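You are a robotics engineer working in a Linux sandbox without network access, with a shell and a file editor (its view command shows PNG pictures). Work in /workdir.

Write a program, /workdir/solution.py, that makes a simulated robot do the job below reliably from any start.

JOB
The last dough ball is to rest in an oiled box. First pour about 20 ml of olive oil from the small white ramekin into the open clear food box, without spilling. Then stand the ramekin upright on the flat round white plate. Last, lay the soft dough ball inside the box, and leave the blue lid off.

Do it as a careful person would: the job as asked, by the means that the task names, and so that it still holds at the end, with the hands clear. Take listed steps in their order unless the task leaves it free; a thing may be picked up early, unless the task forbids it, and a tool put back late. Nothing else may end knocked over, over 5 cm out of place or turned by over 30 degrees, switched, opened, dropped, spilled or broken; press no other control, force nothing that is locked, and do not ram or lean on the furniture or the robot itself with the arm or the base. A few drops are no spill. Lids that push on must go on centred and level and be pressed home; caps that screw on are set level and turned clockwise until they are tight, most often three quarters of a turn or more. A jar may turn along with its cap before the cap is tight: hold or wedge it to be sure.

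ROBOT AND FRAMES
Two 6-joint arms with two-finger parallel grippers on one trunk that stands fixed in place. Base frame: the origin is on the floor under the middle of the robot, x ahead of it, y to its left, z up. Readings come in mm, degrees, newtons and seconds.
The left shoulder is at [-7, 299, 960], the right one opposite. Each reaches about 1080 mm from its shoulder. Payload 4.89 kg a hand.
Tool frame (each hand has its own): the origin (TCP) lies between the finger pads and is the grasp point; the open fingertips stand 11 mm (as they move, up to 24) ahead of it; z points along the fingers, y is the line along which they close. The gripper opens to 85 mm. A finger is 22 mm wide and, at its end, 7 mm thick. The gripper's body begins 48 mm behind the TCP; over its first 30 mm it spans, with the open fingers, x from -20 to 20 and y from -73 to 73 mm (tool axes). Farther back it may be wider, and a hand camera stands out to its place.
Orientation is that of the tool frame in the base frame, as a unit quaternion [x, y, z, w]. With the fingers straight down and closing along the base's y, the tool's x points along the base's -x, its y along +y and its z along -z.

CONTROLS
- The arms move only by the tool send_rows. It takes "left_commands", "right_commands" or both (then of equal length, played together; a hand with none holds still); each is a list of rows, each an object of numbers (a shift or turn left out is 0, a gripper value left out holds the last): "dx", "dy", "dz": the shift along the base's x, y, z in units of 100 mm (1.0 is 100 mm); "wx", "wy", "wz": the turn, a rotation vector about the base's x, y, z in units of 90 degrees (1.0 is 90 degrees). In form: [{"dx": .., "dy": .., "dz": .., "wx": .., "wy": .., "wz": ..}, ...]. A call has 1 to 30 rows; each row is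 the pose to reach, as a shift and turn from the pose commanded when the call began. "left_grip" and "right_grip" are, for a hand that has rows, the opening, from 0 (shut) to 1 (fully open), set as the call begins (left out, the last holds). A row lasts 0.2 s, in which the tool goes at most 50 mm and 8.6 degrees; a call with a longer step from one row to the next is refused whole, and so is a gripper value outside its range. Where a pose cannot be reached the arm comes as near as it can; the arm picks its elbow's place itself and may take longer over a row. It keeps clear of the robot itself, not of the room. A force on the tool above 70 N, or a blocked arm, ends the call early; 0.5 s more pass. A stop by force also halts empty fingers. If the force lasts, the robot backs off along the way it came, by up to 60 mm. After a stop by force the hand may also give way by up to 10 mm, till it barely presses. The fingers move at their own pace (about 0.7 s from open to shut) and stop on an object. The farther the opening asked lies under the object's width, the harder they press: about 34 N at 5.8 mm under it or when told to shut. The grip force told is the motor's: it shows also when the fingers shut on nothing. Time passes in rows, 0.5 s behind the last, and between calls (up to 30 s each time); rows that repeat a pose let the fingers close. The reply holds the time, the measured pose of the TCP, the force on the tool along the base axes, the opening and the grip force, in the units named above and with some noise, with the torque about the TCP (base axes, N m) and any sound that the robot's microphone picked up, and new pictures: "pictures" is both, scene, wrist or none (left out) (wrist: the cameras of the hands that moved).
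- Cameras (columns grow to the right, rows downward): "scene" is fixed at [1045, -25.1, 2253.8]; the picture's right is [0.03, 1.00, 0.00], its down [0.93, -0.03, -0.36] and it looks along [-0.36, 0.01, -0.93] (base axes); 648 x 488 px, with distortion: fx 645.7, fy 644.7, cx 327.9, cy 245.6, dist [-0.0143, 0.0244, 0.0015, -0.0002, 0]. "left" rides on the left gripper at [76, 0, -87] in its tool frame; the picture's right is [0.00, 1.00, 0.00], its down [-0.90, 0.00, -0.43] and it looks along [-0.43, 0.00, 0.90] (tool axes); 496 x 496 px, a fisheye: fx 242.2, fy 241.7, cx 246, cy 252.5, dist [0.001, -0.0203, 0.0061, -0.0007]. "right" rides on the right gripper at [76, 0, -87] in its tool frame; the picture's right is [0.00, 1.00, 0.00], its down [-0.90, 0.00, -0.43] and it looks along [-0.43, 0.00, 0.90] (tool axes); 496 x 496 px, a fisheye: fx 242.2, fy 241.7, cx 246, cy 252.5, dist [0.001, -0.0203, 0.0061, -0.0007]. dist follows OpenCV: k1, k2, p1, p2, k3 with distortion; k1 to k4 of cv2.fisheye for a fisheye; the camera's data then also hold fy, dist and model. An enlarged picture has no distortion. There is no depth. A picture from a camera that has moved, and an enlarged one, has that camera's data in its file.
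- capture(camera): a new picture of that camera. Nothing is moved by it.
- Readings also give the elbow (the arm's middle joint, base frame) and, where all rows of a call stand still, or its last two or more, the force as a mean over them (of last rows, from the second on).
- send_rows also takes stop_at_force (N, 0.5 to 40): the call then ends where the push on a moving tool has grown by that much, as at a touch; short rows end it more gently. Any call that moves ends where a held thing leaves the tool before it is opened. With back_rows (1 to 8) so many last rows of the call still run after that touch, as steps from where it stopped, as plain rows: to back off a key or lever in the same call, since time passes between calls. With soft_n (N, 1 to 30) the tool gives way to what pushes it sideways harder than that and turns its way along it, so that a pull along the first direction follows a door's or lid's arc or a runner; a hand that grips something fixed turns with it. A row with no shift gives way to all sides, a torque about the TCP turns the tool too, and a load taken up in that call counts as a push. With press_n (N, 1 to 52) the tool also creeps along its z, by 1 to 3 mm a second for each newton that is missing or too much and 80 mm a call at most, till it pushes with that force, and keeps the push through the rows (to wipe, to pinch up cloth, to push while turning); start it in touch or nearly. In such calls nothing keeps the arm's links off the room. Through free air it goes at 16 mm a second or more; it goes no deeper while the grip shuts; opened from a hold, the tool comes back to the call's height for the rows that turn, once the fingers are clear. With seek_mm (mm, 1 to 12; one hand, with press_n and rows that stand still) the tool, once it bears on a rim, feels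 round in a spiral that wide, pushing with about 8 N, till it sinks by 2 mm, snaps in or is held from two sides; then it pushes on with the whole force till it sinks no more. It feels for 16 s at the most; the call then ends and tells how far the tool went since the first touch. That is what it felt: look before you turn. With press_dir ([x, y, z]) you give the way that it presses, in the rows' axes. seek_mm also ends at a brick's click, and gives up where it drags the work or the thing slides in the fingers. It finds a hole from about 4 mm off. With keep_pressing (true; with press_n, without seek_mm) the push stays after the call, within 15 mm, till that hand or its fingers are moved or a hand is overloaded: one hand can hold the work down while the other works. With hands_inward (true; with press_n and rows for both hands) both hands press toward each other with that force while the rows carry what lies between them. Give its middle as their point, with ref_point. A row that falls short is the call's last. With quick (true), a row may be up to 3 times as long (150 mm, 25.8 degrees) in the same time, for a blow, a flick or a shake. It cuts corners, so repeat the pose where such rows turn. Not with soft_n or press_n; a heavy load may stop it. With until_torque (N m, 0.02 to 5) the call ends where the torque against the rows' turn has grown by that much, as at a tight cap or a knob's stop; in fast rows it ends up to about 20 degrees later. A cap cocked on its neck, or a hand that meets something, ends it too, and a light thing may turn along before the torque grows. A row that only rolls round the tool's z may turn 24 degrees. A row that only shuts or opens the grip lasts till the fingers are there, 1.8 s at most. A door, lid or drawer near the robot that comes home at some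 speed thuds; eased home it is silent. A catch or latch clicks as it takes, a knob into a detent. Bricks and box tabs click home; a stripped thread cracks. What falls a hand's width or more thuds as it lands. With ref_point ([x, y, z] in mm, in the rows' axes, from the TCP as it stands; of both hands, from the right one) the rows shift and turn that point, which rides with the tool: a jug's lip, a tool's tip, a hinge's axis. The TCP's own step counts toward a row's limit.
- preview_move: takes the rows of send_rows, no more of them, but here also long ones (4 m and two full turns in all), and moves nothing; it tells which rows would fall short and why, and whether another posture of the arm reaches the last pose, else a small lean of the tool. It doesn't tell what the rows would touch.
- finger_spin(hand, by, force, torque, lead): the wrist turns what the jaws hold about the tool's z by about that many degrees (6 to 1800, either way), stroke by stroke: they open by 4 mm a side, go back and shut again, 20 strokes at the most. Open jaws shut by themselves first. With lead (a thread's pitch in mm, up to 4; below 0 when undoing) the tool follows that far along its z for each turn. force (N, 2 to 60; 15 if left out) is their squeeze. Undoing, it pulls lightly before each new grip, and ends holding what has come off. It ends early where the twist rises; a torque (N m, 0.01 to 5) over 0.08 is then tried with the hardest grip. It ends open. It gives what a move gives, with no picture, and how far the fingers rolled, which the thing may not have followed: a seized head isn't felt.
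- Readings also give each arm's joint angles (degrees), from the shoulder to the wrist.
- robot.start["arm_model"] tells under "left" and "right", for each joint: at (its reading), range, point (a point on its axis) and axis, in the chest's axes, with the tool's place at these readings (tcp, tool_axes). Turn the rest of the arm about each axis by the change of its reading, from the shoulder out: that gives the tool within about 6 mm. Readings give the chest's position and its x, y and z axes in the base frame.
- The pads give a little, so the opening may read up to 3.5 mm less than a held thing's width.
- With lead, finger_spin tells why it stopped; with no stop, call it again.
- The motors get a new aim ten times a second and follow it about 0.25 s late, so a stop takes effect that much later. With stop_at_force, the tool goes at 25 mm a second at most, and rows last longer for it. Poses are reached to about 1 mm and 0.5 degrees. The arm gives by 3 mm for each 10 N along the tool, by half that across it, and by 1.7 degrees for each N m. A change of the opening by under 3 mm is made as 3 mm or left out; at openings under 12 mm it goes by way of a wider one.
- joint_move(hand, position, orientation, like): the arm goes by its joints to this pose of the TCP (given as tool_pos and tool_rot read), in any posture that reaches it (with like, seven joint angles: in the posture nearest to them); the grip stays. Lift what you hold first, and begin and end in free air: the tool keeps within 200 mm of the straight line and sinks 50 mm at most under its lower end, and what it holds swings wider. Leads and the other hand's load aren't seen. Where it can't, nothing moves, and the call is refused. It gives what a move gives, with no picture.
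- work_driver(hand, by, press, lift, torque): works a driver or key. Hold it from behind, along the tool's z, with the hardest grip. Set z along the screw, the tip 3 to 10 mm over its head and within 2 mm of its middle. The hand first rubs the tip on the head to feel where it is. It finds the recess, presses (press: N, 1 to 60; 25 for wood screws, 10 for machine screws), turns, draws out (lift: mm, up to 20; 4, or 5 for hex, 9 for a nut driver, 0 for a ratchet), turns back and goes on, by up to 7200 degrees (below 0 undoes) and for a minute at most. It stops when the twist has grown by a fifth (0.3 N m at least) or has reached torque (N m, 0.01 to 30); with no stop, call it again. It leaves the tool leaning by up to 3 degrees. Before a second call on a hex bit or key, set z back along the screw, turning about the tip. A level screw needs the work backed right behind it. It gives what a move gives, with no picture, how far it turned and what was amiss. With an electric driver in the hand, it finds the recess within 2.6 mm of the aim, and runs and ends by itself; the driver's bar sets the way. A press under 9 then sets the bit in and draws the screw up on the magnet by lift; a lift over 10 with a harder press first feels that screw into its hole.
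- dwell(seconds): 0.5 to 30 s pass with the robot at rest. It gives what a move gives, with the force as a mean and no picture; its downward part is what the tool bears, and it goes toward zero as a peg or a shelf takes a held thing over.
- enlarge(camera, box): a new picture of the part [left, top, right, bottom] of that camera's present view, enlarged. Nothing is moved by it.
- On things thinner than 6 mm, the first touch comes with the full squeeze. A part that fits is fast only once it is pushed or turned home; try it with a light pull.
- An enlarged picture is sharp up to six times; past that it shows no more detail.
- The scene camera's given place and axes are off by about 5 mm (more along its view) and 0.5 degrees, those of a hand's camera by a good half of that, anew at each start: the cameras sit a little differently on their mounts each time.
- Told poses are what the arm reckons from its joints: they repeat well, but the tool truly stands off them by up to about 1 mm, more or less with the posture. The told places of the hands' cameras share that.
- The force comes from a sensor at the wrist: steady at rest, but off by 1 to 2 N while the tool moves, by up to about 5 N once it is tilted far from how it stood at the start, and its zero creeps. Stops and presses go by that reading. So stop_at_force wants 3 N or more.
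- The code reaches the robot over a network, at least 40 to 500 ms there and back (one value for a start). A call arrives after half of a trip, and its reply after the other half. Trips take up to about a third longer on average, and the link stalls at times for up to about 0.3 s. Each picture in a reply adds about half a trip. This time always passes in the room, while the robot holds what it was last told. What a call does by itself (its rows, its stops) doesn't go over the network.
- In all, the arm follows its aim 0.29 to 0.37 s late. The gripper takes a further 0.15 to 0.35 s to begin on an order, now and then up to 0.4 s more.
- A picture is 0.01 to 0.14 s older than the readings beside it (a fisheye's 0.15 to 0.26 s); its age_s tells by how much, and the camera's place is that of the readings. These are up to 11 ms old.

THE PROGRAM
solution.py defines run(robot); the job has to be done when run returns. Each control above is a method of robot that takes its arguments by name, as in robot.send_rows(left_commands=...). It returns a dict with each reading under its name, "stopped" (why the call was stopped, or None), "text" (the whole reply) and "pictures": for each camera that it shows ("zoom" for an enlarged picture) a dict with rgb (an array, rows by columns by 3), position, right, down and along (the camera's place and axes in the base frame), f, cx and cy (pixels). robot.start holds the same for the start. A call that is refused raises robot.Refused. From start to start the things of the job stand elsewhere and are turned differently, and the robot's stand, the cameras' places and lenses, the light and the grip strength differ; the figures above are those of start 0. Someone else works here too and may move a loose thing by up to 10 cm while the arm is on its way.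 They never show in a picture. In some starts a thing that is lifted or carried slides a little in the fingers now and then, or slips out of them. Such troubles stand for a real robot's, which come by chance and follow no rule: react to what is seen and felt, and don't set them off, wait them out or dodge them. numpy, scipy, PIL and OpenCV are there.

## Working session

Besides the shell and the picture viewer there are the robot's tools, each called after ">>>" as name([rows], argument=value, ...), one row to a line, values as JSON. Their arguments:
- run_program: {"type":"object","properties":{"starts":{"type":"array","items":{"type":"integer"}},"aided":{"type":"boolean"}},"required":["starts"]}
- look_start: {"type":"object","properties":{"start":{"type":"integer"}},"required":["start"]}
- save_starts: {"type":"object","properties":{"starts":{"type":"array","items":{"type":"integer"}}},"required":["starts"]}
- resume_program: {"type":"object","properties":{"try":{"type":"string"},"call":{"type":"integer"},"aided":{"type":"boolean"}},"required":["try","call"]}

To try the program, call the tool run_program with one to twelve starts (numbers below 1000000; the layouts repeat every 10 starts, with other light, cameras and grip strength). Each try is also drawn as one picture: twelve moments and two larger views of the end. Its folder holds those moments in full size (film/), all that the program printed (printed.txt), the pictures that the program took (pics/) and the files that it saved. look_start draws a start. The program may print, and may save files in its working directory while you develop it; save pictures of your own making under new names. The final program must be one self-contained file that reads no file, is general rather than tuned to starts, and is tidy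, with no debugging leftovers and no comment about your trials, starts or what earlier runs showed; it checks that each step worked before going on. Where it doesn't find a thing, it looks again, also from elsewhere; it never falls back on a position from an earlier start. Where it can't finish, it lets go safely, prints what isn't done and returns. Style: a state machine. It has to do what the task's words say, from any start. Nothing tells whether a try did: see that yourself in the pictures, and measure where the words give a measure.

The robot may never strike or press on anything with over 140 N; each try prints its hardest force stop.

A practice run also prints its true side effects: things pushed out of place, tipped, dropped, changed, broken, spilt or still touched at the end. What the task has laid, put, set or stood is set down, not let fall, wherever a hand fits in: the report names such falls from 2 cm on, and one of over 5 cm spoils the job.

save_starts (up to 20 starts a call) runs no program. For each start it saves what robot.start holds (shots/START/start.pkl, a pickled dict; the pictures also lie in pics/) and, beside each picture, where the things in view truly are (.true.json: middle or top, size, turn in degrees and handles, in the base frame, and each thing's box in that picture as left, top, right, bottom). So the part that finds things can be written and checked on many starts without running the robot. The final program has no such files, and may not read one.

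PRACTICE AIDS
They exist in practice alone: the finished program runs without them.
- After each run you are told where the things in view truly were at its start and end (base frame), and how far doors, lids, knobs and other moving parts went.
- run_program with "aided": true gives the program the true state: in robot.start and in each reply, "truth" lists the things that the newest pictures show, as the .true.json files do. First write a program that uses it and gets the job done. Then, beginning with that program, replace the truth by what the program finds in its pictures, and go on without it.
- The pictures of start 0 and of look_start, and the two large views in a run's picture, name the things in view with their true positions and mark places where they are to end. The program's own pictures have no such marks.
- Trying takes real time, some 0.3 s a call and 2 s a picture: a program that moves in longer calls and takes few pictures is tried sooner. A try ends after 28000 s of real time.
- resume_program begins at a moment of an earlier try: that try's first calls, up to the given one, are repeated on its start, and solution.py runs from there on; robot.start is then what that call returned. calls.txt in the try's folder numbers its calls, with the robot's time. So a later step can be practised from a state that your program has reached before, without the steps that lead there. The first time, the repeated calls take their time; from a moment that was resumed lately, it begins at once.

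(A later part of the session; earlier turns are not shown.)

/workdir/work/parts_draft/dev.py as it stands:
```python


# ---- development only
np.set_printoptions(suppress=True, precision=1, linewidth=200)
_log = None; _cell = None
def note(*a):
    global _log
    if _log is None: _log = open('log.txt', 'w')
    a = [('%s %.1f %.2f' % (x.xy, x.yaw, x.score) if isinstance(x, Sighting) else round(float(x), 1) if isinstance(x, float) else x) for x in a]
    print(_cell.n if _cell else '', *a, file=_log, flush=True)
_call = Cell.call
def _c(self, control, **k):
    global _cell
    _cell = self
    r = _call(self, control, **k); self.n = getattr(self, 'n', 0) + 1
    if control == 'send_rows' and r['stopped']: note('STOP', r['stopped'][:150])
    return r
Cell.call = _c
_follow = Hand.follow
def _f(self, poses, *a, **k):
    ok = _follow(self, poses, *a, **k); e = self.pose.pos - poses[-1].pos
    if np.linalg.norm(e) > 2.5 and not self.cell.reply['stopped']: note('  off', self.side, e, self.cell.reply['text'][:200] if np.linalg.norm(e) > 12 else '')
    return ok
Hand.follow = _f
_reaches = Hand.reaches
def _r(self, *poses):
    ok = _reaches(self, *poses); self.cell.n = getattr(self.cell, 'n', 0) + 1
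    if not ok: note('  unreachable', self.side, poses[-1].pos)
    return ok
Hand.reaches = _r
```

```bash
cd /workdir; cat work/parts/p2*; cat work/parts/p3*
```

```text
# ---------------------------------------------------------------- the ramekin close up

def edge_outline(view, cup, edge, spokes):
    """Pixels and outward image normals of one of the ramekin's edges, as the camera sees it."""
    spokes = unit(spokes - np.outer(spokes @ cup.axis, cup.axis))
    core = cup.rim + edge.height * cup.axis + edge.radius * spokes
    across = unit(np.cross(np.cross(cup.axis, spokes), core - view.origin))
    across *= np.sign((across * spokes).sum(1, keepdims=True))
    points = core + edge.rounding * across
    pixels = view.project(points)
    return pixels, unit(view.project(points + across) - pixels)


def off_gripper(view):
    """Mask of the pixels that don't show the dark gripper."""
    bright = blur(view.rgb.max(-1), 1.0)
    dark = ndimage.binary_opening(bright < 0.33 * np.percentile(bright, 90), iterations=3)
    return ~ndimage.binary_dilation(dark, iterations=4)


class CupFit:
    """Fits the pose of the ramekin between the fingers to its edges in the hand camera's picture."""

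    def __init__(self, view, guess, fingers):
        self.view, self.guess = view, guess
        self.clear = off_gripper(view).astype(np.float32)
        green = view.log[..., 1] - view.log[..., 2]
        warm = view.log[..., 0] - view.log[..., 2]
        dry = blur(cv2.dilate(green, np.ones((7, 7))), 2) < np.median(green) + 0.2
        self.slopes = {sigma: [np.gradient(blur(view.log.mean(-1), sigma))[::-1],
                               [g * dry for g in np.gradient(blur(warm, sigma + 0.5))[::-1]]]
                       for sigma in (1.2, 3.0)}
        spokes = ring(guess.axis, 150)
        spokes = spokes[spokes @ unit(fingers - guess.rim) < 0.75]
        sight = view.origin - guess.rim
        side = spokes @ unit(sight - (sight @ guess.axis) * guess.axis)
        self.spokes = [spokes[(side >= edge.side[0]) & (side <= edge.side[1])] for edge in CUP_EDGES]
        self.tilts = ring(guess.axis, 4)[:2]

    def cup(self, x):
        return Cup(self.guess.rim + x[:3], turn(x[3:] @ self.tilts, 1).apply(self.guess.axis))

    def outlines(self, x):
        cup = self.cup(x)
        return [edge_outline(self.view, cup, *part) for part in zip(CUP_EDGES, self.spokes)]

    def strength(self, edge, pixels, normals, sigma=1.2):
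        value = sum(weight * (sample(gx, pixels) * normals[..., 0] + sample(gy, pixels) * normals[..., 1])
                    for weight, (gx, gy) in zip((edge.bright, edge.warm), self.slopes[sigma]) if weight)
        return value * sample(self.clear, pixels) * self.view.shows(pixels)

    def support(self, x):
        """For each edge, how well the picture bears it out, from -1 to 1."""
        return np.array([soft(self.strength(edge, *line), 0.01).sum()
                         / max(sample(self.clear, line[0]).sum(), 12)
                         for edge, line in zip(CUP_EDGES, self.outlines(x))])

    def rough_poses(self, span, count=5):
        """Good poses within `span` mm and degrees of the guess, from an evolving swarm."""
        steps = [self.outlines(step) for step in np.eye(5)]
        probes = []
        for i, (pixels, normals) in enumerate(self.outlines(np.zeros(5))):
            pick = np.linspace(0, len(pixels) - 1, 14).astype(int)
            rates = np.stack([step[i][0] - pixels for step in steps], -1)
            probes.append((CUP_EDGES[i], pixels[pick], normals[pick], rates[pick]))
        random = np.random.default_rng(0)
        poses = random.uniform(-span, span, (24000, 5))
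        for keep, spread in ((600, 1.0), (300, 0.5), (300, 0.0)):
            total = sum(soft(self.strength(edge, pixels + np.einsum('pij,nj->npi', rates, poses),
                                           normals, 3.0), 0.005).sum(1)
                        for edge, pixels, normals, rates in probes)
            best = poses[np.argsort(-total)[:keep]]
            poses = np.concatenate([best + random.normal(0, spread, best.shape) * min(i, 1) for i in range(16)])
        chosen = []
        for pose in best:
            if all(np.linalg.norm(pose - other) > 3 for other in chosen):
                chosen.append(pose)
        return chosen[:count]

    def marks(self, x, reach):
        """The strongest edge pixel within reach of each outline point, and whether it counts."""
        offsets = np.arange(-reach, reach + 0.1, 0.5)
        seen, counts = [], []
        for edge, (pixels, normals) in zip(CUP_EDGES, self.outlines(x)):
            lines = pixels[:, None] + offsets[:, None] * normals[:, None]
            value = self.strength(edge, lines, normals[:, None]) * (1 - 0.5 * (offsets / reach) ** 2)
            seen.append(lines[np.arange(len(lines)), value.argmax(1)])
            counts.append(soft(np.maximum(value.max(1), 0), 0.012) * sample(self.clear, pixels))
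        return np.concatenate(seen), np.concatenate(counts)

    def misses(self, x, seen):
        pixels, normals = map(np.concatenate, zip(*self.outlines(x)))
        return ((seen - pixels) * normals).sum(1)

    def refine(self, x):
        for reach in (9, 6, 4, 3):
            seen, counts = self.marks(x, reach)
            x = least_squares(lambda p: np.r_[self.misses(p, seen) * counts, 0.1 * (p - x)],
                              x, loss='soft_l1', f_scale=reach / 5, max_nfev=8).x
        return x

    def best(self, span):
        return max(map(self.refine, [np.zeros(5), *self.rough_poses(span)]),
                   key=lambda x: self.support(x) @ [1, 1, 1, 1, 0.3, 0.3])


def fit_cup(view, guess, fingers, span):
    """The held ramekin's pose, or None unless the picture bears out its first four edges."""
    fit = CupFit(view, guess, fingers)
    x = fit.best(span)
    return fit.cup(x) if fit.support(x)[:4].min() > 0.68 else None


def oil_volume(tilt, level):
    """Oil in the tilted ramekin with its surface `level` above the middle of the floor."""
    x = (np.arange(200) + 0.5) / 100 * POOL_RADIUS - POOL_RADIUS
    depth = (level + x * np.sin(np.radians(tilt))) / np.cos(np.radians(tilt))
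    return float((np.maximum(depth, 0) * 2 * np.sqrt(POOL_RADIUS ** 2 - x * x)).sum() * POOL_RADIUS / 1e5)


def tilt_to_keep(volume):
    """The tilt at which the ramekin keeps this much oil and lets the rest run over its lip."""
    tilts = np.arange(88.0, -1, -1)
    lip_levels = LIP_HEIGHT * np.cos(np.radians(tilts)) - LIP_RADIUS * np.sin(np.radians(tilts))
    return float(np.interp(volume, list(map(oil_volume, tilts, lip_levels)), tilts))


def shoreline(height, wet):
    """The height that best parts the wet pixels below it from the dry ones above it."""
    order = np.argsort(height)
    return height[order][np.cumsum(np.where(wet[order], 1, -1)).argmax()]


def oil_level(height, green, white):
    """The height at which the oil's tint sets in on a surface; None unless it shows wet and dry."""
    if len(height) < 600:
        return None
    level = shoreline(height, green > white + 0.09)
    dry = (height > level + 1) & (height < level + 5)
    if min(dry.sum(), (height < level).sum()) < 200:
        return None
    near = np.abs(height - level) < 4
    return shoreline(height[near], green[near] > np.median(green[dry]) + 0.04)


def oil_readings(view, cup):
    """The oil in the tilted ramekin, read off its edge on the floor and on the wall where they show."""
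    pixels = np.stack(np.meshgrid(*(np.arange(n) for n in view.size)), -1).reshape(-1, 2)
    rays = view.rays(pixels)
    eye = view.origin - cup.rim
    eye_up, ray_up = eye @ cup.axis, rays @ cup.axis
    eye_flat, ray_flat = eye - eye_up * cup.axis, rays - np.outer(ray_up, cup.axis)

    def radius_at(height):
        return np.linalg.norm(eye_flat + ray_flat * ((height - eye_up) / ray_up)[:, None], axis=1)

    a, b, c = (ray_flat ** 2).sum(1), ray_flat @ eye_flat, eye_flat @ eye_flat - CUP_BORE ** 2
    to_wall = (np.sqrt(np.maximum(b * b - a * c, 0)) - b) / a
    to_floor = (CUP_FLOOR - eye_up) / ray_up
    hits = view.origin + rays * np.minimum(to_wall, to_floor)[:, None]
    height = hits[:, 2] - (cup.rim + CUP_FLOOR * cup.axis)[2]
    depth = (hits - cup.rim) @ cup.axis

    green = blur(view.log[..., 1] - view.log[..., 2], 1.0).ravel()
    clear = off_gripper(view).ravel()
    seen = clear & (radius_at(-3.0) < CUP_BORE - 1)
    white = np.median(green[(np.abs(radius_at(-1.0) - CUP_WALL_RADIUS) < 1) & clear])
    floor = seen & (radius_at(CUP_FLOOR) < CUP_BORE - 3)
    wall = seen & (depth > CUP_FLOOR + 3) & (depth < CUP_STEP)
    levels = [oil_level(height[part], green[part], white) for part in (floor, wall)]
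    return [oil_volume(angle_between(cup.axis, UP), level) for level in levels if level is not None]


# ---------------------------------------------------------------- the robot

class Setback(Exception):
    """A step went wrong, but may work at another try."""


class Unfinished(Exception):
    """The job can't go on."""


class Pose(namedtuple('Pose', 'pos rot')):
    """A pose of a TCP."""

    def shifted(self, shift):
        return Pose(self.pos + shift, self.rot)

    def at_height(self, z):
        return Pose(at_height(self.pos, z), self.rot)

    def to_base(self, cup):
        return Cup(self.pos + self.rot.apply(cup.rim), self.rot.apply(cup.axis))

    def to_tool(self, cup):
        return Cup(self.rot.inv().apply(cup.rim - self.pos), self.rot.inv().apply(cup.axis))


def tool_turn(yaw, lean=0.0):
    """Fingers down, then leant toward the heading `yaw`; the camera is on the opposite side."""
    return turn(UP, yaw) * turn([0, 1, 0], -lean) * FINGERS_DOWN


def viewpoint(target, yaw, slant, distance):
    """The pose from which a hand's camera sees `target` past the fingers, `slant` off the vertical."""
    rot = tool_turn(yaw, max(slant - 20.0, 0.0))
    sight = np.sin(np.radians(slant)) * heading(yaw) - np.cos(np.radians(slant)) * UP
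    return Pose(target - distance * sight - rot.apply(CAMERA_ON_TOOL), rot)


def eased(count):
    """Fractions of a move that starts and ends gently."""
    t = np.arange(1, count + 1) / count
    return t * t * (3 - 2 * t)


class Cell:
    """The robot with its latest readings, its hands and its cameras."""

    def __init__(self, robot):
        self.robot, self.reply = robot, robot.start
        self.left, self.right = Hand(self, 'left'), Hand(self, 'right')
        self.lenses = {name: View(picture) for name, picture in robot.start['pictures'].items()}
        self.offsets = {name: np.zeros(3) for name in self.lenses}  # from its told place, in its own axes
        self.mounts = {}
        for hand in (self.left, self.right):
            lens, (pos, rot) = self.lenses[hand.side], hand.pose
            self.mounts[hand.side] = hand, rot.inv().apply(lens.origin - pos), rot.inv().apply(lens.axes)

    def call(self, control, **arguments):
        self.reply = {**self.reply, **getattr(self.robot, control)(**arguments)}
        return self.reply

    def other(self, hand):
        return self.left if hand is self.right else self.right

    def wait(self, seconds):
        self.call('dwell', seconds=seconds)

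    def lens(self, camera):
        """The geometry of a camera's whole view, as it stands now."""
        lens = self.lenses[camera]
        if camera in self.mounts:
            hand, origin, axes = self.mounts[camera]
            lens.origin, lens.axes = hand.pose.pos + hand.pose.rot.apply(origin), hand.pose.rot.apply(axes)
        return lens

    def view(self, camera, picture):
        view = View(picture)
        view.origin += self.offsets[camera] @ self.lens(camera).axes
        return view

    def picture(self, camera):
        return self.view(camera, self.call('capture', camera=camera)['pictures'][camera])

    def close_up(self, camera, point, radius):
        """An enlarged view of the ball of this radius round a point, or the whole view."""
        lens = self.lens(camera)
        outline = lens.project(point + radius * ring(unit(point - lens.origin), 24))
        low, high = np.maximum(outline.min(0), 0), np.minimum(outline.max(0), lens.size)
        if (high - low).min() < 40 or (high - low).max() > 0.75 * lens.size[0]:
            return self.picture(camera)
        try:
            reply = self.call('enlarge', camera=camera, box=[int(v) for v in (*low, *high)])
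        except self.robot.Refused:
            return self.picture(camera)
        return self.view(camera, reply['pictures']['zoom'])


class Hand:
    """One arm. `aim` is the commanded pose, from which the rows of a call are counted."""

    def __init__(self, cell, side):
        self.cell, self.side = cell, side
        self.aim = self.pose

    def reading(self, name):
        return self.cell.reply[f'{self.side}_{name}']

    @property
    def pose(self):
        return Pose(np.array(self.reading('tool_pos'), float), Rotation.from_quat(self.reading('tool_rot')))

    @property
    def opening(self):
        return self.reading('gripper_width')

    def lift_force(self):
        """Upward force on the tool at rest."""
        self.cell.wait(0.6)
        return self.reading('mean force')[2]

    def rows(self, poses):
        steps = [np.r_[(pos - self.aim.pos) / 100, (rot * self.aim.rot.inv()).as_rotvec(degrees=True) / 90]
                 for pos, rot in poses]
        return [dict(zip(('dx', 'dy', 'dz', 'wx', 'wy', 'wz'), map(float, step))) for step in steps]

    def reaches(self, *poses):
        """Whether the arm can go through these poses, one after the other."""
        try:
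            reply = self.cell.robot.preview_move(**{f'{self.side}_commands': self.rows(poses)})
        except self.cell.robot.Refused:
            return False
        return 'every row is in reach' in reply['text']

    def follow(self, poses, opening=None, hold=2, **options):
        """Plays the poses as rows; False if the hand was stopped or fell short."""
        poses = list(poses) + [poses[-1]] * hold
        if opening is not None:
            options[f'{self.side}_grip'] = opening / FULL_OPENING
        for first in range(0, len(poses), 30):
            chunk = poses[first:first + 30]
            reply = self.cell.call('send_rows', **{f'{self.side}_commands': self.rows(chunk)}, **options)
            short = 'out of reach' in reply['text'] or np.linalg.norm(self.pose.pos - chunk[-1].pos) > 25
            if reply['stopped'] or short:
                self.aim = self.pose
                return False
            self.aim = chunk[-1]
        return True

    def go(self, goal, speed=220.0, spin=38.0, **options):
        """Moves in a straight line at up to `speed` mm/s and `spin` degrees/s; False if it fell short."""
        shift, twist = goal.pos - self.aim.pos, (goal.rot * self.aim.rot.inv()).as_rotvec(degrees=True)
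        count = int(np.ceil(1.5 * max(np.linalg.norm(shift) / speed, np.linalg.norm(twist) / spin, 1e-3) / ROW_TIME))
        return self.follow([Pose(self.aim.pos + t * shift, turn(twist, t) * self.aim.rot)
                            for t in eased(count)], **options)

    def move(self, goal, **options):
        """A straight move that has to arrive."""
        if not self.reaches(goal):
            raise Setback(f'the {self.side} hand cannot reach its goal')
        if not self.go(goal, **options):
            raise Setback(f"the {self.side} hand fell short ({self.cell.reply['stopped'] or 'out of reach'})")

    def touch(self, goal, force, speed):
        """Goes toward the goal till it feels this force; False if it felt nothing."""
        self.go(goal, speed=speed, stop_at_force=force)
        return bool(self.cell.reply['stopped'])

    def set_opening(self, opening, seconds=1.2):
        return self.follow([self.aim], opening=opening, hold=int(seconds / ROW_TIME))

    def above(self, z):
        """The hand's pose raised to this height, and drawn toward the shoulder as far as that takes."""
        back = unit(at_height(PIVOT[self.side] - self.aim.pos[:2], 0))
        poses = [self.aim.at_height(z).shifted(way * back) for way in (0, 20, 40, 60, 90)]
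        return next((pose for pose in poses if self.reaches(pose.shifted(-10 * back))), poses[-1])

    def rise(self, z, speed):
        if self.aim.pos[2] < z - 5:
            self.go(self.above(z), speed=speed)

    def travel(self, goal, **options):
        """Goes to a pose by way of the free air above the things; False if it can't."""
        top = max(CRUISE_Z, goal.pos[2])
        route = [goal.at_height(top)] + [goal] * bool(top > goal.pos[2])
        if self.aim.pos[2] < CRUISE_Z - 5:
            route.insert(0, self.above(CRUISE_Z))
        return self.reaches(*route) and all(self.go(pose, **options) for pose in route)

    def park(self):
        self.travel(Pose(np.array(PARK[self.side]), tool_turn(0)))
```

```bash
cd /workdir; cat work/parts/p4*
```

```text
# ---------------------------------------------------------------- keeping track of the things

# A finder's score counts from `sure` on; at the thing's known place, where a hand may hide much
# of it, from `faint` on.
Thing = namedtuple('Thing', 'name finder z radius sure faint')
BOX = Thing('food box', find_box, BOX_RIM_Z - 20, 120.0, 0.64, 0.38)
PLATE = Thing('plate', find_plate, PLATE_RIM_Z, 105.0, 0.76, 0.42)
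RAMEKIN = Thing('ramekin', find_cup, TABLE_Z + 35, 55.0, 0.66, 0.45)
DOUGH = Thing('dough ball', find_dough, DOUGH_EDGE_Z, 85.0, 0.76, 0.55)


class Tracker(dict):
    """Where each thing was last seen, and the ways to look for it again."""

    def __init__(self, cell):
        super().__init__()
        self.cell, self.moves = cell, Counter()

    def unmoved(self, thing, found):
        """Each further move has to be larger to count, or views that disagree would never settle."""
        slack = UNMOVED + 4 * self.moves[thing]
        turned = abs((found.yaw - self[thing].yaw + 90) % 180 - 90) if thing is BOX else 0
        return gap(found.xy, self[thing].xy) < slack and turned < 0.75 * slack

    def spot(self, thing, camera, near, reach=MOVED_AT_MOST):
        """The thing as one camera shows it within reach of a place, or None."""
        view = self.cell.close_up(camera, at_height(near, thing.z), thing.radius + 0.8 * reach)
        nothing = Sighting(near, 0.0, 0.0)
        best = next(thing.finder(view, near, reach), nothing)
        if thing in self:
            same = best
            if not self.unmoved(thing, best):
                same = next(thing.finder(view, self[thing].xy, UNMOVED / 2), nothing)
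            if self.unmoved(thing, same) and same.score >= max(thing.faint, best.score - 0.1):
                return same
        return best if best.score >= thing.sure else None

    def first_sight(self, thing, cameras):
        """The thing near its known place as the first of these cameras that can see it shows it, or None."""
        return next(filter(None, (self.spot(thing, camera, self[thing].xy) for camera in cameras)), None)

    def must_see(self, thing, cameras):
        found = self.first_sight(thing, cameras)
        if not found:
            raise Setback(f'the {thing.name} is out of sight')
        return found

    def stations(self, thing, hand, views):
        """Takes a free hand's camera to one station after another."""
        for view in views:
            if hand.travel(viewpoint(at_height(self[thing].xy, thing.z), *view), opening=FULL_OPENING):
                yield hand.side

    def locate(self, thing, hand, views):
        """Measures a thing's place with a hand's camera, or else with the others. Both hands have to be free."""
        found = self.first_sight(thing, self.stations(thing, hand, views))
        if not found:
            other = self.cell.other(hand)
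            mirrored = tuple((-yaw, slant, distance) for yaw, slant, distance in views)
            hand.park()
            found = self.first_sight(thing, self.stations(thing, other, mirrored + SIDE_VIEWS[other.side]))
            other.park()
        self[thing] = found or self.must_see(thing, ['scene'])

    def correct(self, thing, camera):
        """Measures a thing's place again if the camera can see it from where it is; returns the change."""
        before, self[thing] = self[thing], self.first_sight(thing, [camera]) or self[thing]
        return gap(before.xy, self[thing].xy)

    def watch(self, thing, hand):
        """Posts a free hand at a thing's side; returns what its camera sees of it from there, or None."""
        return self.first_sight(thing, self.stations(thing, hand, SIDE_VIEWS[hand.side]))

    def moved(self, thing, cameras, free_hand=None):
        """Whether a thing has been moved since it was last seen; notes its new place."""
        if free_hand:
            cameras = chain(cameras, self.stations(thing, free_hand, SIDE_VIEWS[free_hand.side]))
        found = self.must_see(thing, cameras)
        if self.unmoved(thing, found):
            return False
        self[thing] = found
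        self.moves[thing] += 1
        return True

    def moved_below(self, thing, cameras, hand, way_back):
        """The same for a thing that a laden hand may hide.

        Unless the thing shows at its known place, the hand backs off for a clear look. It comes back
        only if the thing has not been moved after all.
        """
        here, found = hand.aim, self.first_sight(thing, cameras)
        if found and self.unmoved(thing, found):
            return False
        for pose in way_back:
            hand.move(pose, speed=140, spin=15)
        if self.moved(thing, cameras, self.cell.other(hand)):
            return True
        for pose in [*reversed(way_back[:-1]), here]:
            hand.move(pose, speed=140, spin=15)
        return False

    def overviews(self):
        """Yields the scene camera, then each hand's camera from places high over the table."""
        yield 'scene'
        for lean in (5.0, 25.0):
            for hand in (self.cell.left, self.cell.right):
                for y in np.sign(PARK[hand.side][1]) * np.array([330.0, 120.0]):
                    if hand.travel(Pose(np.array([560.0, y, 1300.0]), tool_turn(0, lean)), opening=FULL_OPENING):
                        yield hand.side
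                hand.park()
            yield 'scene'

    def search(self, thing):
        """Finds a thing anywhere on the table. Both hands have to be free."""
        self.pop(thing, None)
        for camera in self.overviews():
            for candidate in list(thing.finder(self.cell.picture(camera), np.array(TABLE_MIDDLE), np.inf))[:3]:
                found = self.spot(thing, camera, candidate.xy, 40.0)
                if found:
                    self[thing] = found
                    if camera != 'scene':
                        getattr(self.cell, camera).park()
                    return
        raise Unfinished(f'the {thing.name} is nowhere to be seen')

    def align_scene_camera(self, rough):
        """Takes the scene camera's error from the places it gave for things measured since."""
        errors = [xy - self[thing].xy for thing, xy in rough.items() if gap(xy, self[thing].xy) < 28]
        if errors:
            self.cell.offsets['scene'] -= self.cell.lens('scene').axes @ at_height(np.mean(errors, 0), 0)

    def align_hand_camera(self, hand):
        """Takes a hand camera's error along its view from how large the ramekin looks on the table."""
        if self.cell.offsets[hand.side].any():
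            return
        for camera in self.stations(RAMEKIN, hand, CUP_VIEWS):
            near = self[RAMEKIN].xy
            view = self.cell.close_up(camera, at_height(near, RAMEKIN.z), RAMEKIN.radius + 0.8 * MOVED_AT_MOST)
            told, shifts, scores = view.origin, np.arange(-24, 25, 4.0), []
            for shift in shifts:
                view.origin = told + shift * self.cell.lens(camera).axes[2]
                scores.append(next(find_cup(view, near, MOVED_AT_MOST), Sighting(near, 0.0, 0.0)).score)
            if max(scores) > 0.85:
                weights = np.maximum(np.array(scores) - max(scores) + 0.12, 0)
                self.cell.offsets[camera][2] = np.average(shifts, weights=weights) + 1
                return

    def inside_box(self, point):
        """How far within the box's rim a point lies, seen from above; negative outside."""
        length, width, corner = BOX_RIM
        local = turn(UP, -self[BOX].yaw).apply(at_height(point[:2] - self[BOX].xy, 0))
        over = np.abs(local[:2]) - [length - corner, width - corner]
        return corner - np.linalg.norm(np.maximum(over, 0)) - min(over.max(), 0)


# ---------------------------------------------------------------- the job

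POUR, STAND, LAY = 'pour the oil into the box', 'stand the ramekin on the plate', 'lay the dough in the box'


def cup_pose(held, rim, lip_heading, tilt=0.0):
    """The pose that puts the held ramekin's rim there, tilted away from the fingers."""
    lip = unit(np.cross(held.axis, np.cross([0, 1, 0], held.axis)))
    in_tool = Rotation.from_matrix(np.column_stack([lip, np.cross(held.axis, lip), held.axis]))
    rot = turn(UP, lip_heading) * turn([0, 1, 0], tilt) * in_tool.inv()
    return Pose(rim - rot.apply(held.rim), rot)


class Pinch(namedtuple('Pinch', 'yaw lean roll')):
    """How the right hand stands over the dough: leant toward `yaw`, then rolled about its fingers."""

    def pose(self, xy, tip_z, opening=PINCH_GAP):
        """The pose that puts the fingertips there."""
        rot = tool_turn(self.yaw, self.lean) * turn(UP, -self.roll)
        ahead = np.interp(opening, [0, 20, 40, 60, 85], [24.0, 23.7, 21.8, 18.3, 11.0])
        return Pose(at_height(xy, tip_z) - ahead * rot.apply(UP), rot)


class Job:
    """The state machine. Each state returns the next one; a setback leads back to `survey`."""

    def __init__(self, robot):
        self.cell = Cell(robot)
        self.left, self.right = self.cell.left, self.cell.right
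        self.things = Tracker(self.cell)
        self.to_do = [POUR, STAND, LAY]
        self.held = None     # the ramekin in the left tool's frame, while it is held
        self.pinch = None    # the right hand's way of holding the dough, while it is held
        self.lifted = None   # the right hand's pose high over the place where it last took the dough
        self.oil_at_first = self.oil_left = None
        self.stroke = None   # the left hand's pose at the end of its last pouring stroke

    def work(self):
        state, visits = self.survey, Counter()
        while state:
            visits[state] += 1
            if visits[state] > MOST_VISITS:
                raise Unfinished('too many tries')
            try:
                state = state()
            except (Setback, self.cell.robot.Refused) as trouble:
                print(f'Setback: {trouble}.')
                state = self.survey

    def let_go(self):
        """Sets down what the hands hold, opens them and draws them back."""
        if self.held:
            if self.grips_wall():
                self.put_ramekin_back()
            self.left.set_opening(CUP_OPENING)
        if self.pinch:
            if self.grips_dough():
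                self.put_dough_back()
            self.right.set_opening(RELEASE_OPEN, 2.0)
        self.held = self.pinch = self.stroke = None
        for hand in (self.left, self.right):
            hand.rise(CARRY_Z, 50)
            hand.park()

    def survey(self):
        """Finds the things, with both hands out of the way, and goes on where the job stands."""
        things = self.things
        self.let_go()
        for thing in (BOX, DOUGH) + (PLATE, RAMEKIN) * (STAND in self.to_do):
            things.search(thing)
        if STAND not in self.to_do:
            return self.check_dough
        if POUR not in self.to_do:
            return self.check_ramekin
        rough = {thing: things[thing].xy for thing in (PLATE, BOX)}
        things.align_hand_camera(self.right)
        things.locate(BOX, self.right, TOP_VIEWS)
        things.watch(BOX, self.right)
        things.align_hand_camera(self.left)
        things.locate(PLATE, self.left, TOP_VIEWS)
        things.align_scene_camera(rough)
        return self.look_at_ramekin

    # ------------------------------------------------------------ holding the ramekin

    def grips_wall(self):
        return WALL_OPENINGS[0] < self.left.opening < WALL_OPENINGS[1]

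    def cup_now(self):
        return self.left.pose.to_base(self.held)

    def level_pose(self, xy, z, lip_heading=None):
        """The held ramekin upright with its rim there; unless told, the hand keeps its heading."""
        if lip_heading is None:
            lip_heading = bearing(self.left.aim.rot.apply([0, 1, 0]))
        return cup_pose(self.held, at_height(xy, z), lip_heading)

    def look_in_hand(self):
        """Measures how the ramekin sits between the fingers, and returns the picture."""
        if not self.grips_wall():
            raise Setback('the ramekin is not between the fingers')
        for span in (9.0, 6.0, 13.0, 18.0):
            guess = self.cup_now()
            view = self.cell.close_up('left', guess.rim - 14 * guess.axis, 47.0 + max(span, 9.0))
            cup = fit_cup(view, guess, self.left.pose.pos, span)
            if cup:
                break
        else:
            raise Setback('the ramekin cannot be made out between the fingers')
        self.held = self.left.pose.to_tool(cup)
        return view

    def check_hold(self):
        self.look_in_hand()
        if (self.held.rim[2] - CUP_AS_GRIPPED.rim[2] > SLIDE_AT_MOST
                or angle_between(self.held.axis, CUP_AS_GRIPPED.axis) > SWING_AT_MOST):
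            raise Setback('the ramekin has slid too far in the fingers')

    def put_ramekin_back(self):
        """Lowers the ramekin at its old place, or on the plate if something stands there now."""
        things, rim = self.things, self.cup_now().rim
        place = things[RAMEKIN].xy
        if things.inside_box(place) > -60 or gap(place, things[PLATE].xy) < PLATE_RADIUS + CUP_RADIUS:
            place = things[PLATE].xy
        if gap(rim, place) > UNMOVED:
            self.left.go(self.level_pose(rim, CARRY_Z), speed=80, spin=20)
            self.left.go(self.level_pose(place, CARRY_Z), speed=140)
        self.left.touch(self.level_pose(place, TABLE_Z + CUP_HEIGHT - 10), 4, 20)

    def grip_pose(self, lip_heading, above=0.0):
        return cup_pose(CUP_AS_GRIPPED, at_height(self.things[RAMEKIN].xy, TABLE_Z + CUP_HEIGHT + above), lip_heading)

    def choose_lip_heading(self):
        """A side to pinch the ramekin from that is in reach and as clear of the box's wall as can be."""
        def room(angle):
            return min(abs(self.things.inside_box(self.grip_pose(angle).pos)), 50)

        headings = LIP_HEADING + np.array([0, 25, -25, 50, -50, 80, -80, 110, -110])
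        for angle in sorted(headings, key=room, reverse=True):
            if self.left.reaches(*(self.grip_pose(angle, above) for above in (80, 0, 140))):
                return angle
        raise Unfinished('the ramekin is out of reach')

    def look_at_ramekin(self):
        self.things.locate(RAMEKIN, self.left, CUP_VIEWS)
        return self.take_ramekin

    def take_ramekin(self):
        hand, things = self.left, self.things
        lip_heading = self.choose_lip_heading()
        hand.move(self.grip_pose(lip_heading, 80), opening=CUP_OPENING)
        if things.correct(RAMEKIN, 'left') > UNMOVED:
            return self.take_ramekin
        hand.move(self.grip_pose(lip_heading, 36), speed=100)
        if things.moved(RAMEKIN, ['left', 'right', 'scene']):
            return self.look_at_ramekin
        if hand.touch(self.grip_pose(lip_heading), 6, 35):
            raise Setback('the fingers met something on their way down')
        self.held = CUP_AS_GRIPPED
        hand.set_opening(0, 1.6)
        self.check_hold()
        hand.move(hand.aim.shifted(15 * UP), speed=25)
        self.check_hold()
        hand.move(self.level_pose(things[RAMEKIN].xy, CARRY_Z), speed=80)
        self.check_hold()
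        return self.carry_to_box if POUR in self.to_do else self.stand_ramekin

    # ------------------------------------------------------------ pouring

    def lip_place(self, tilt):
        """As near the box's middle as the arm can hold the lip at this tilt, and the lip's heading."""
        home = PIVOT['left'] - self.things[BOX].xy
        short = max(np.linalg.norm(home) - (LEVEL_REACH + REACH_PER_DEGREE * tilt), 8.0)
        return self.things[BOX].xy + short * unit(home), bearing(home)

    def pour_pose(self, tilt):
        """The lip at its place and the ramekin's foot just higher than the box."""
        (xy, lip_heading), a = self.lip_place(tilt), np.radians(tilt)
        lip = at_height(xy, CARRY_Z - (CUP_HEIGHT + 20) * (1 - np.cos(a)))
        rim = lip - CUP_RADIUS * (np.cos(a) * heading(lip_heading) - np.sin(a) * UP)
        return cup_pose(self.held, rim, lip_heading, tilt)

    def tip(self, tilt, rate):
        """Tips the ramekin over the box, either way, at up to `rate` degrees/s."""
        start = angle_between(self.cup_now().axis, UP)
        count = max(int(np.ceil(1.5 * abs(tilt - start) / rate / ROW_TIME)), 1)
        if not (self.left.go(self.pour_pose(start), speed=80, spin=12, hold=0)
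                and self.left.follow([self.pour_pose(start + t * (tilt - start)) for t in eased(count)])):
            raise Setback('the left hand was stopped while it tipped the ramekin')

    def box_moved(self):
        way_back = [self.pour_pose(0), self.level_pose(self.things[RAMEKIN].xy, CARRY_Z)]
        return self.things.moved_below(BOX, ['right', 'scene', 'left'], self.left, way_back)

    def carry_to_box(self):
        self.things.moved(BOX, ['right', 'scene', 'left'], self.right)
        self.left.move(self.pour_pose(0), speed=140)
        self.check_hold()
        return self.carry_to_box if self.box_moved() else self.gauge_oil

    def read_oil(self):
        """The oil in the ramekin, tipped a little but well short of running over, once two readings agree."""
        rough = self.oil_left
        if rough is None:
            rough = max(oil_readings(self.look_in_hand(), self.cup_now()), default=0.0)
        first_tilt, readings = np.clip(tilt_to_keep(rough) - 12, 0, GAUGE_TILT), []
        for tilt in first_tilt + np.array([0, 0, 4, 7]):
            self.tip(tilt, 20)
            self.cell.wait(1.5)
            readings = (readings + oil_readings(self.look_in_hand(), self.cup_now()))[-2:]
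            if len(readings) == 2 and np.ptp(readings) < 5.5:
                return float(np.mean(readings))
        raise Setback('the oil in the ramekin cannot be gauged')

    def gauge_oil(self):
        self.oil_left = self.read_oil()
        if self.oil_at_first is None:
            self.oil_at_first = self.oil_left
        if self.oil_at_first - self.oil_left < OIL_WANTED - OIL_SHORT_AT_MOST:
            return self.pour
        self.to_do.remove(POUR)
        self.tip(0, 12)
        return self.stand_ramekin

    def pour(self):
        """One stroke, aimed a little shy. A later one allows for how far the last one missed."""
        tilt = tilt_to_keep(self.oil_at_first - OIL_WANTED + 0.7)
        if self.stroke:
            reached = angle_between(self.stroke.to_base(self.held).axis, UP)
            tilt += np.clip(reached - tilt_to_keep(self.oil_left), -3, 5)
        brink = tilt_to_keep(self.oil_left) - 5
        if self.things.inside_box(self.lip_place(brink)[0]) < 15:
            raise Unfinished('the box is too far away to pour into')
        if not self.left.reaches(*map(self.pour_pose, np.linspace(brink, tilt, 4))):
            raise Setback('the arm cannot tip the ramekin that far')
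        self.check_hold()
        self.tip(brink, 12)
        if self.box_moved():
            return self.carry_to_box
        self.check_hold()
        self.tip(tilt, 4)
        self.cell.wait(4.5)
        self.stroke = self.left.pose
        return self.gauge_oil

    # ------------------------------------------------------------ the plate

    def plate_moved(self):
        way_back = [self.level_pose(xy, CARRY_Z) for xy in (self.cup_now().rim, self.lip_place(0)[0])]
        return self.things.moved_below(PLATE, ['scene', 'left', 'right'], self.left, way_back)

    def stand_ramekin(self):
        hand, things = self.left, self.things
        self.plate_moved()
        for lip_heading in LIP_HEADING + np.array([0, 25, -25, 50, -50]):
            if hand.reaches(*(self.level_pose(things[PLATE].xy, z, lip_heading) for z in (CARRY_Z, PLATE_RIM_Z))):
                break
        hand.move(self.level_pose(things[PLATE].xy, CARRY_Z, lip_heading), speed=160)
        self.look_in_hand()
        if self.plate_moved():
            return self.stand_ramekin
        hand.move(self.level_pose(things[PLATE].xy, PLATE_RIM_Z + CUP_HEIGHT + 12), speed=80)
        if self.plate_moved():
            return self.stand_ramekin
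        touched = hand.touch(self.level_pose(things[PLATE].xy, TABLE_Z + CUP_HEIGHT - 10), 4, 14)
        if not touched or self.cup_now().rim[2] > PLATE_FLOOR_Z + CUP_HEIGHT + 13:
            raise Setback('the ramekin did not come down on the floor of the plate')
        things[RAMEKIN] = things[PLATE]
        hand.set_opening(CUP_OPENING)
        self.held = None
        hand.move(hand.aim.shifted(70 * UP), speed=60)
        return self.check_ramekin

    def check_ramekin(self):
        things = self.things
        things.locate(PLATE, self.left, TOP_VIEWS)
        things.locate(RAMEKIN, self.left, CUP_VIEWS)
        if gap(things[RAMEKIN].xy, things[PLATE].xy) > OFF_MIDDLE_AT_MOST:
            return self.take_ramekin
        self.to_do.remove(STAND)
        return self.look_at_dough

    # ------------------------------------------------------------ the dough

    def grips_dough(self):
        return self.right.reading('grasp_force') > 3

    def put_dough_back(self):
        """Lowers the dough at its old place."""
        hand, place = self.right, self.things[DOUGH].xy
        if gap(hand.aim.pos, place) > 40:
            hand.rise(self.lifted.pos[2], 60)
            hand.go(self.lifted, speed=140)
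        hand.touch(self.pinch.pose(place, PINCH_Z), LAY_FORCE, 35)

    def choose_pinch(self):
        """The least lean that reaches the dough. Dough that a pinch has made oval is pinched lengthwise."""
        dough = self.things[DOUGH]
        yaw = bearing(dough.xy - PIVOT['right']) - 8
        roll = (dough.yaw - yaw) % 180 - 90 if self.lifted else 0.0
        for lean in LEANS:
            pinch = Pinch(yaw, lean, roll if lean < 10 else 0.0)
            if self.right.reaches(*(pinch.pose(dough.xy + 8 * heading(yaw)[:2], PINCH_Z + z) for z in (95, -6))):
                return pinch
        raise Unfinished('the dough is out of reach')

    def look_at_dough(self):
        things = self.things
        things.locate(BOX, self.right, TOP_VIEWS)
        things.locate(DOUGH, self.right, DOUGH_VIEWS)
        aside = things.watch(BOX, self.left)
        if aside and gap(aside.xy, things[BOX].xy) < 2 * UNMOVED:
            things[BOX] = things[BOX]._replace(xy=(things[BOX].xy + aside.xy) / 2)
        return self.take_dough

    def take_dough(self):
        hand, things = self.right, self.things
        pinch = self.choose_pinch()
        hand.move(pinch.pose(things[DOUGH].xy, DOUGH_TOP_Z + 62, PINCH_OPEN), opening=PINCH_OPEN)
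        if things.correct(DOUGH, 'right') > UNMOVED:
            return self.take_dough
        xy = things[DOUGH].xy
        hand.move(pinch.pose(xy, DOUGH_TOP_Z + 10, PINCH_OPEN), speed=100)
        if things.moved(DOUGH, ['right', 'left', 'scene'], self.left):
            return self.look_at_dough
        unloaded = hand.lift_force()
        down, tip_z = pinch.pose(xy, PINCH_Z, PINCH_OPEN), PINCH_Z - 2
        if hand.touch(down, 25, 35):
            tip_z += hand.pose.pos[2] - down.pos[2] + 4
        if tip_z > DOUGH_TOP_Z:
            raise Setback('the fingers met something hard')
        self.pinch = pinch
        hand.go(pinch.pose(xy, tip_z), speed=10, opening=PINCH_GAP, hold=12)
        self.lifted = hand.above(pinch.pose(xy, DOUGH_CARRY_Z).pos[2])
        hand.move(hand.aim.shifted(45 * UP), speed=30)
        if unloaded - hand.lift_force() < DOUGH_WEIGHS_AT_LEAST or not self.grips_dough():
            raise Setback('the dough did not come up')
        hand.move(self.lifted, speed=80)
        return self.lay_dough

    def check_carrying(self):
        if not self.grips_dough():
            raise Setback('the dough has slipped out of the fingers')

    def lay_dough(self):
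        hand, things, cameras = self.right, self.things, ['left', 'scene', 'right']
        self.check_carrying()
        things.moved(BOX, cameras, self.left)
        box = things[BOX]
        yaws = [box.yaw - self.pinch.roll + half + skew
                for half in (-360, -180, 0, 180) for skew in (-DOUGH_SKEW, DOUGH_SKEW)]
        for yaw in sorted(yaws, key=lambda angle: abs(angle - self.pinch.yaw)):
            over = self.pinch._replace(yaw=yaw)
            if hand.reaches(over.pose(box.xy, DOUGH_CARRY_Z), over.pose(box.xy, PINCH_Z)):
                break
        hand.move(over.pose(box.xy, DOUGH_CARRY_Z), speed=140, spin=25)
        if things.moved_below(BOX, cameras, hand, [self.lifted]):
            return self.lay_dough
        loaded = hand.lift_force()
        self.check_carrying()
        hand.move(over.pose(box.xy, BOX_RIM_Z + 45), speed=60)
        hand.touch(over.pose(box.xy, BOX_FLOOR_Z + 15), LAY_FORCE, 35)
        if hand.pose.pos[2] > over.pose(box.xy, BOX_RIM_Z - 12).pos[2]:
            raise Setback('the dough did not go down into the box')
        resting = hand.aim
        for _ in range(3):
            hand.set_opening(RELEASE_OPEN, 2.0)
            hand.go(resting.shifted(20 * UP), speed=20)
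            if hand.lift_force() - loaded > DOUGH_WEIGHS_AT_LEAST:
                break
            hand.go(resting, speed=20)
        self.pinch, things[DOUGH] = None, box
        hand.move(resting.shifted(110 * UP), speed=40)
        return self.check_dough

    def check_dough(self):
        things = self.things
        things.locate(BOX, self.right, TOP_VIEWS)
        things.locate(DOUGH, self.right, TOP_VIEWS[:1] + DOUGH_VIEWS)
        if gap(things[DOUGH].xy, things[BOX].xy) > OFF_MIDDLE_AT_MOST:
            return self.look_at_dough
        self.to_do.remove(LAY)
        return None


def run(robot):
    job = Job(robot)
    try:
        job.work()
    except Unfinished as reason:
        print(f'Giving up: {reason}.')
    job.let_go()
    if job.oil_at_first is not None:
        print(f'Oil poured: {job.oil_at_first - job.oil_left:.1f} of {job.oil_at_first:.1f} ml.')
    print('Not done: ' + '; '.join(job.to_do) + '.' if job.to_do else 'All done.')
```

```bash
cd /workdir; cat work/parts/dev.py work/parts/inject.py work/parts/bright.py; sh work/build.sh dev.py inject.py bright.py; wc -l solution.py
```

```text
# ---- development only
np.set_printoptions(suppress=True, precision=1, linewidth=200)
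_log = None; _n = 0
def note(*a):
    global _log
    if _log is None: _log = open('log.txt', 'w')
    a = [('%s %.1f %.2f' % (x.xy, x.yaw, x.score) if isinstance(x, Sighting) else round(float(x), 1) if isinstance(x, float) else x) for x in a]
    print(_n, *a, file=_log, flush=True)
def _wrap(owner, name, after):
    f = owner[name] if isinstance(owner, dict) else getattr(owner, name)
    def g(*a, **k):
        r = f(*a, **k); after(r, *a, **k); return r
    g.__name__ = name
    if isinstance(owner, dict): owner[name] = g
    else: setattr(owner, name, g)
def _called(r, self, control, **k):
    global _n; _n += 1
    if control == 'send_rows' and r['stopped']: note('STOP', r['stopped'][:110])
    if control == 'send_rows' and 'out of reach' in r['text']: note('SHORT', r['text'][r['text'].find('out of reach')-12:][:200])
_wrap(Cell, 'call', _called)
def _reached(ok, self, *poses):
    global _n; _n += 1
    if not ok: note('  unreachable', self.side, poses[-1].pos)
_wrap(Hand, 'reaches', _reached)
def _followed(ok, self, poses, *a, **k):
    e = self.pose.pos - poses[-1].pos
    if (np.linalg.norm(e) > 8 or not ok) and not self.cell.reply['stopped']: note('  off', self.side, e, self.cell.reply['text'][-600:] if not ok else '')
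_wrap(Hand, 'follow', _followed)
_wrap(Hand, 'touch', lambda r, self, *a: note('touch', self.side, r, self.pose.pos))
_wrap(Hand, 'lift_force', lambda r, self: note('force', r, 'open', self.opening, 'grip', self.reading('grasp_force')))
_wrap(Tracker, 'spot', lambda r, self, thing, camera, *a: note('spot', thing.name, camera, r))
_wrap(Tracker, 'moved', lambda r, self, thing, *a: r and note('MOVED', thing.name))
_wrap(Tracker, 'align_scene_camera', lambda r, self, *a: note('offsets', self.cell.offsets))
_wrap(globals(), 'oil_readings', lambda r, view, cup: note('oil', np.array(r), 'cup', np.round(cup.rim, 2).tolist(), np.round(cup.axis, 5).tolist()))
_wrap(CupFit, 'best', lambda x, fit, span: note('fit', span, (fit.support(x) * 10).round(), 'x', x, 'rim z', fit.cup(x).rim[2], 'tilt', angle_between(fit.cup(x).axis, UP)))
_wrap(Job, 'look_in_hand', lambda r, self: note('  held', self.held.rim, self.held.axis[:2] * 57.3, self.left.opening, self.left.reading('grasp_force')))
def _state(name):
    f = getattr(Job, name)
    def g(self):
        note('==', name)
        try: return f(self)
        except (Setback, Unfinished) as e:
            note('!!', e); raise
    setattr(Job, name, g)
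for _s in 'survey look_at_ramekin look_at_dough take_ramekin carry_to_box gauge_oil pour stand_ramekin check_ramekin take_dough lay_dough check_dough let_go'.split(): _state(_s)


# ---- fault injection, development only
import os, re
_m = re.findall(r'start(\d+)', os.getcwd() + ' ' + os.path.realpath('.'))
_START = int(_m[-1]) if _m else None
_done = set()
def _once(key):
    if key in _done: return False
    _done.add(key); note('INJECT', key); return True
def _before(owner, name, f):
    g = getattr(owner, name)
    def h(self, *a, **k):
        f(self, *a, **k); return g(self, *a, **k)
    setattr(owner, name, h)
def _fool(job, thing, dx, dy, dyaw=0):
    s = job.things[thing]; job.things[thing] = Sighting(s.xy + [dx, dy], s.yaw + dyaw, s.score)
def _scenario(k):
    if k == 0:   # the ramekin slips out after the short lift; the dough after its first lift
        n = [0]
        def a(job):
            n[0] += 1
            if n[0] == 2 and _once('slip cup'): job.left.set_opening(20); job.left.go(job.left.aim.shifted(20 * UP)); job.left.set_opening(0)
        _before(Job, 'check_hold', a)
        def b(job):
            if job.pinch and job.right.aim.pos[2] < 1010 and _once('slip dough'): job.right.set_opening(70, 2); job.right.go(job.right.aim.shifted(20 * UP)); job.right.set_opening(PINCH_GAP); job.cell.wait(.6)
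        _before(Job, 'grips_dough', b)
    if k == 1:   # setbacks while holding, over the box
        def a(job):
            if abs(angle_between(job.cup_now().axis, UP) - 38) < 6 and _once('setback at brink'): raise Setback('injected')
        _before(Job, 'check_hold', a)
        def b(job):
            if job.things.inside_box(job.right.aim.pos) > 30 and _once('setback over box'): raise Setback('injected')
        _before(Job, 'check_carrying', b)
    if k == 2:   # the ramekin and the dough are not where they were measured
        _wrap(Job, 'choose_lip_heading', lambda r, job: _once('cup') and _fool(job, RAMEKIN, -40, 80))
        _wrap(Job, 'choose_pinch', lambda r, job: _once('dough') and _fool(job, DOUGH, -80, 50))
    if k == 3:   # the box and the plate are not where they were measured when the hand arrives
        _wrap(Tracker, 'moved', lambda r, t, thing, *a: thing is BOX and _once('box') and t.__setitem__(BOX, t[BOX]._replace(xy=t[BOX].xy + [70, 60])))
        _wrap(Job, 'plate_moved', lambda r, job: _once('plate') and _fool(job, PLATE, 20, -90))
        _wrap(Tracker, 'moved_below', lambda r, t, thing, c, hand, w: hand.side == 'right' and _once('box2') and t.__setitem__(BOX, t[BOX]._replace(xy=t[BOX].xy + [40, -50])))
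    if k == 4:   # the scene camera shows nothing
        g = Cell.view
        def v(cell, camera, picture):
            return g(cell, camera, {**picture, 'rgb': np.full_like(picture['rgb'], 128)} if camera == 'scene' else picture)
        Cell.view = v
    if k in (5, 6):   # late moves (5), or nothing to be seen (6), at the brink and low over the plate
        g = Tracker.first_sight
        def f(t, thing, cameras):
            left = t.cell.left; tilt = angle_between(left.pose.rot.apply(-UP), UP)
            late = left.opening < 12 and (thing is BOX and tilt > 30 and _once('brink') or thing is PLATE and left.pose.pos[2] < 1000 and _once('low'))
            if late and k == 6: return None
            if late: t[thing] = t[thing]._replace(xy=t[thing].xy + [30, 45])
            return g(t, thing, cameras)
        Tracker.first_sight = f
    if k == 7:   # small moves
        _wrap(Job, 'choose_lip_heading', lambda r, job: _once('cup') and _fool(job, RAMEKIN, 18, -12))
        _wrap(Tracker, 'moved', lambda r, t, thing, *a: thing is BOX and _once('box') and t.__setitem__(BOX, t[BOX]._replace(xy=t[BOX].xy + [0, -30])))
        _wrap(Job, 'plate_moved', lambda r, job: _once('plate') and _fool(job, PLATE, 25, 10))
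        _wrap(Job, 'choose_pinch', lambda r, job: _once('dough') and _fool(job, DOUGH, -10, 25))
        _wrap(Tracker, 'moved_below', lambda r, t, thing, c, hand, w: hand.side == 'right' and _once('box2') and t.__setitem__(BOX, t[BOX]._replace(xy=t[BOX].xy + [0, 25])))
    if k == 8:   # setbacks at the plate, and a give-up with the dough in hand
        _wrap(Job, 'plate_moved', lambda r, job: job.cup_now().rim[2] < 1000 and _once('plate') and (_ for _ in ()).throw(Setback('injected')))
        def b(job):
            if _once('give up'): raise Unfinished('injected')
        _before(Job, 'check_carrying', b)
    if k == 9:   # the dough slips out on its way, and the ramekin is set down off the plate
        def b(job):
            if _once('slip dough') or (_START % 2 and _once('slip dough 2')): job.right.go(job.right.aim.shifted(-50 * UP)); job.right.set_opening(70, 2); job.right.go(job.right.aim.shifted(50 * UP)); job.right.set_opening(PINCH_GAP); job.cell.wait(.6)
        _before(Job, 'check_carrying', b)
        def a(job):
            if _once('setback after pour'): raise Setback('injected')
        _before(Job, 'stand_ramekin', a)
_run = run
def run(robot):
    if _START is None: print(os.getcwd()); return
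    _scenario((_START // 10 + _START) % 10); print('scenario', (_START // 10 + _START) % 10)
    _run(robot)


# ---- one camera overexposed, development only
import os, re
_START = int(re.findall(r'start(\d+)', os.getcwd() + ' ' + os.path.realpath('.'))[-1]) if 'start' in os.getcwd() else 0
_CAM, _TOP = {5: ('right', 305), 6: ('left', 298), 7: ('scene', 310), 8: ('right', 282), 9: ('left', 282)}.get(_START // 100, (None, 0))
_view = Cell.view
def _bright(cell, camera, picture):
    if camera == _CAM:
        rgb = picture['rgb'].astype(float)
        rgb = np.minimum(rgb * _TOP / np.percentile(rgb.mean(-1), 90), 255)
        picture = {**picture, 'rgb': np.clip(rgb + np.random.default_rng(1).normal(0, 1.0, rgb.shape), 0, 255).round()}
    return _view(cell, camera, picture)
Cell.view = _bright
1388 solution.py
```

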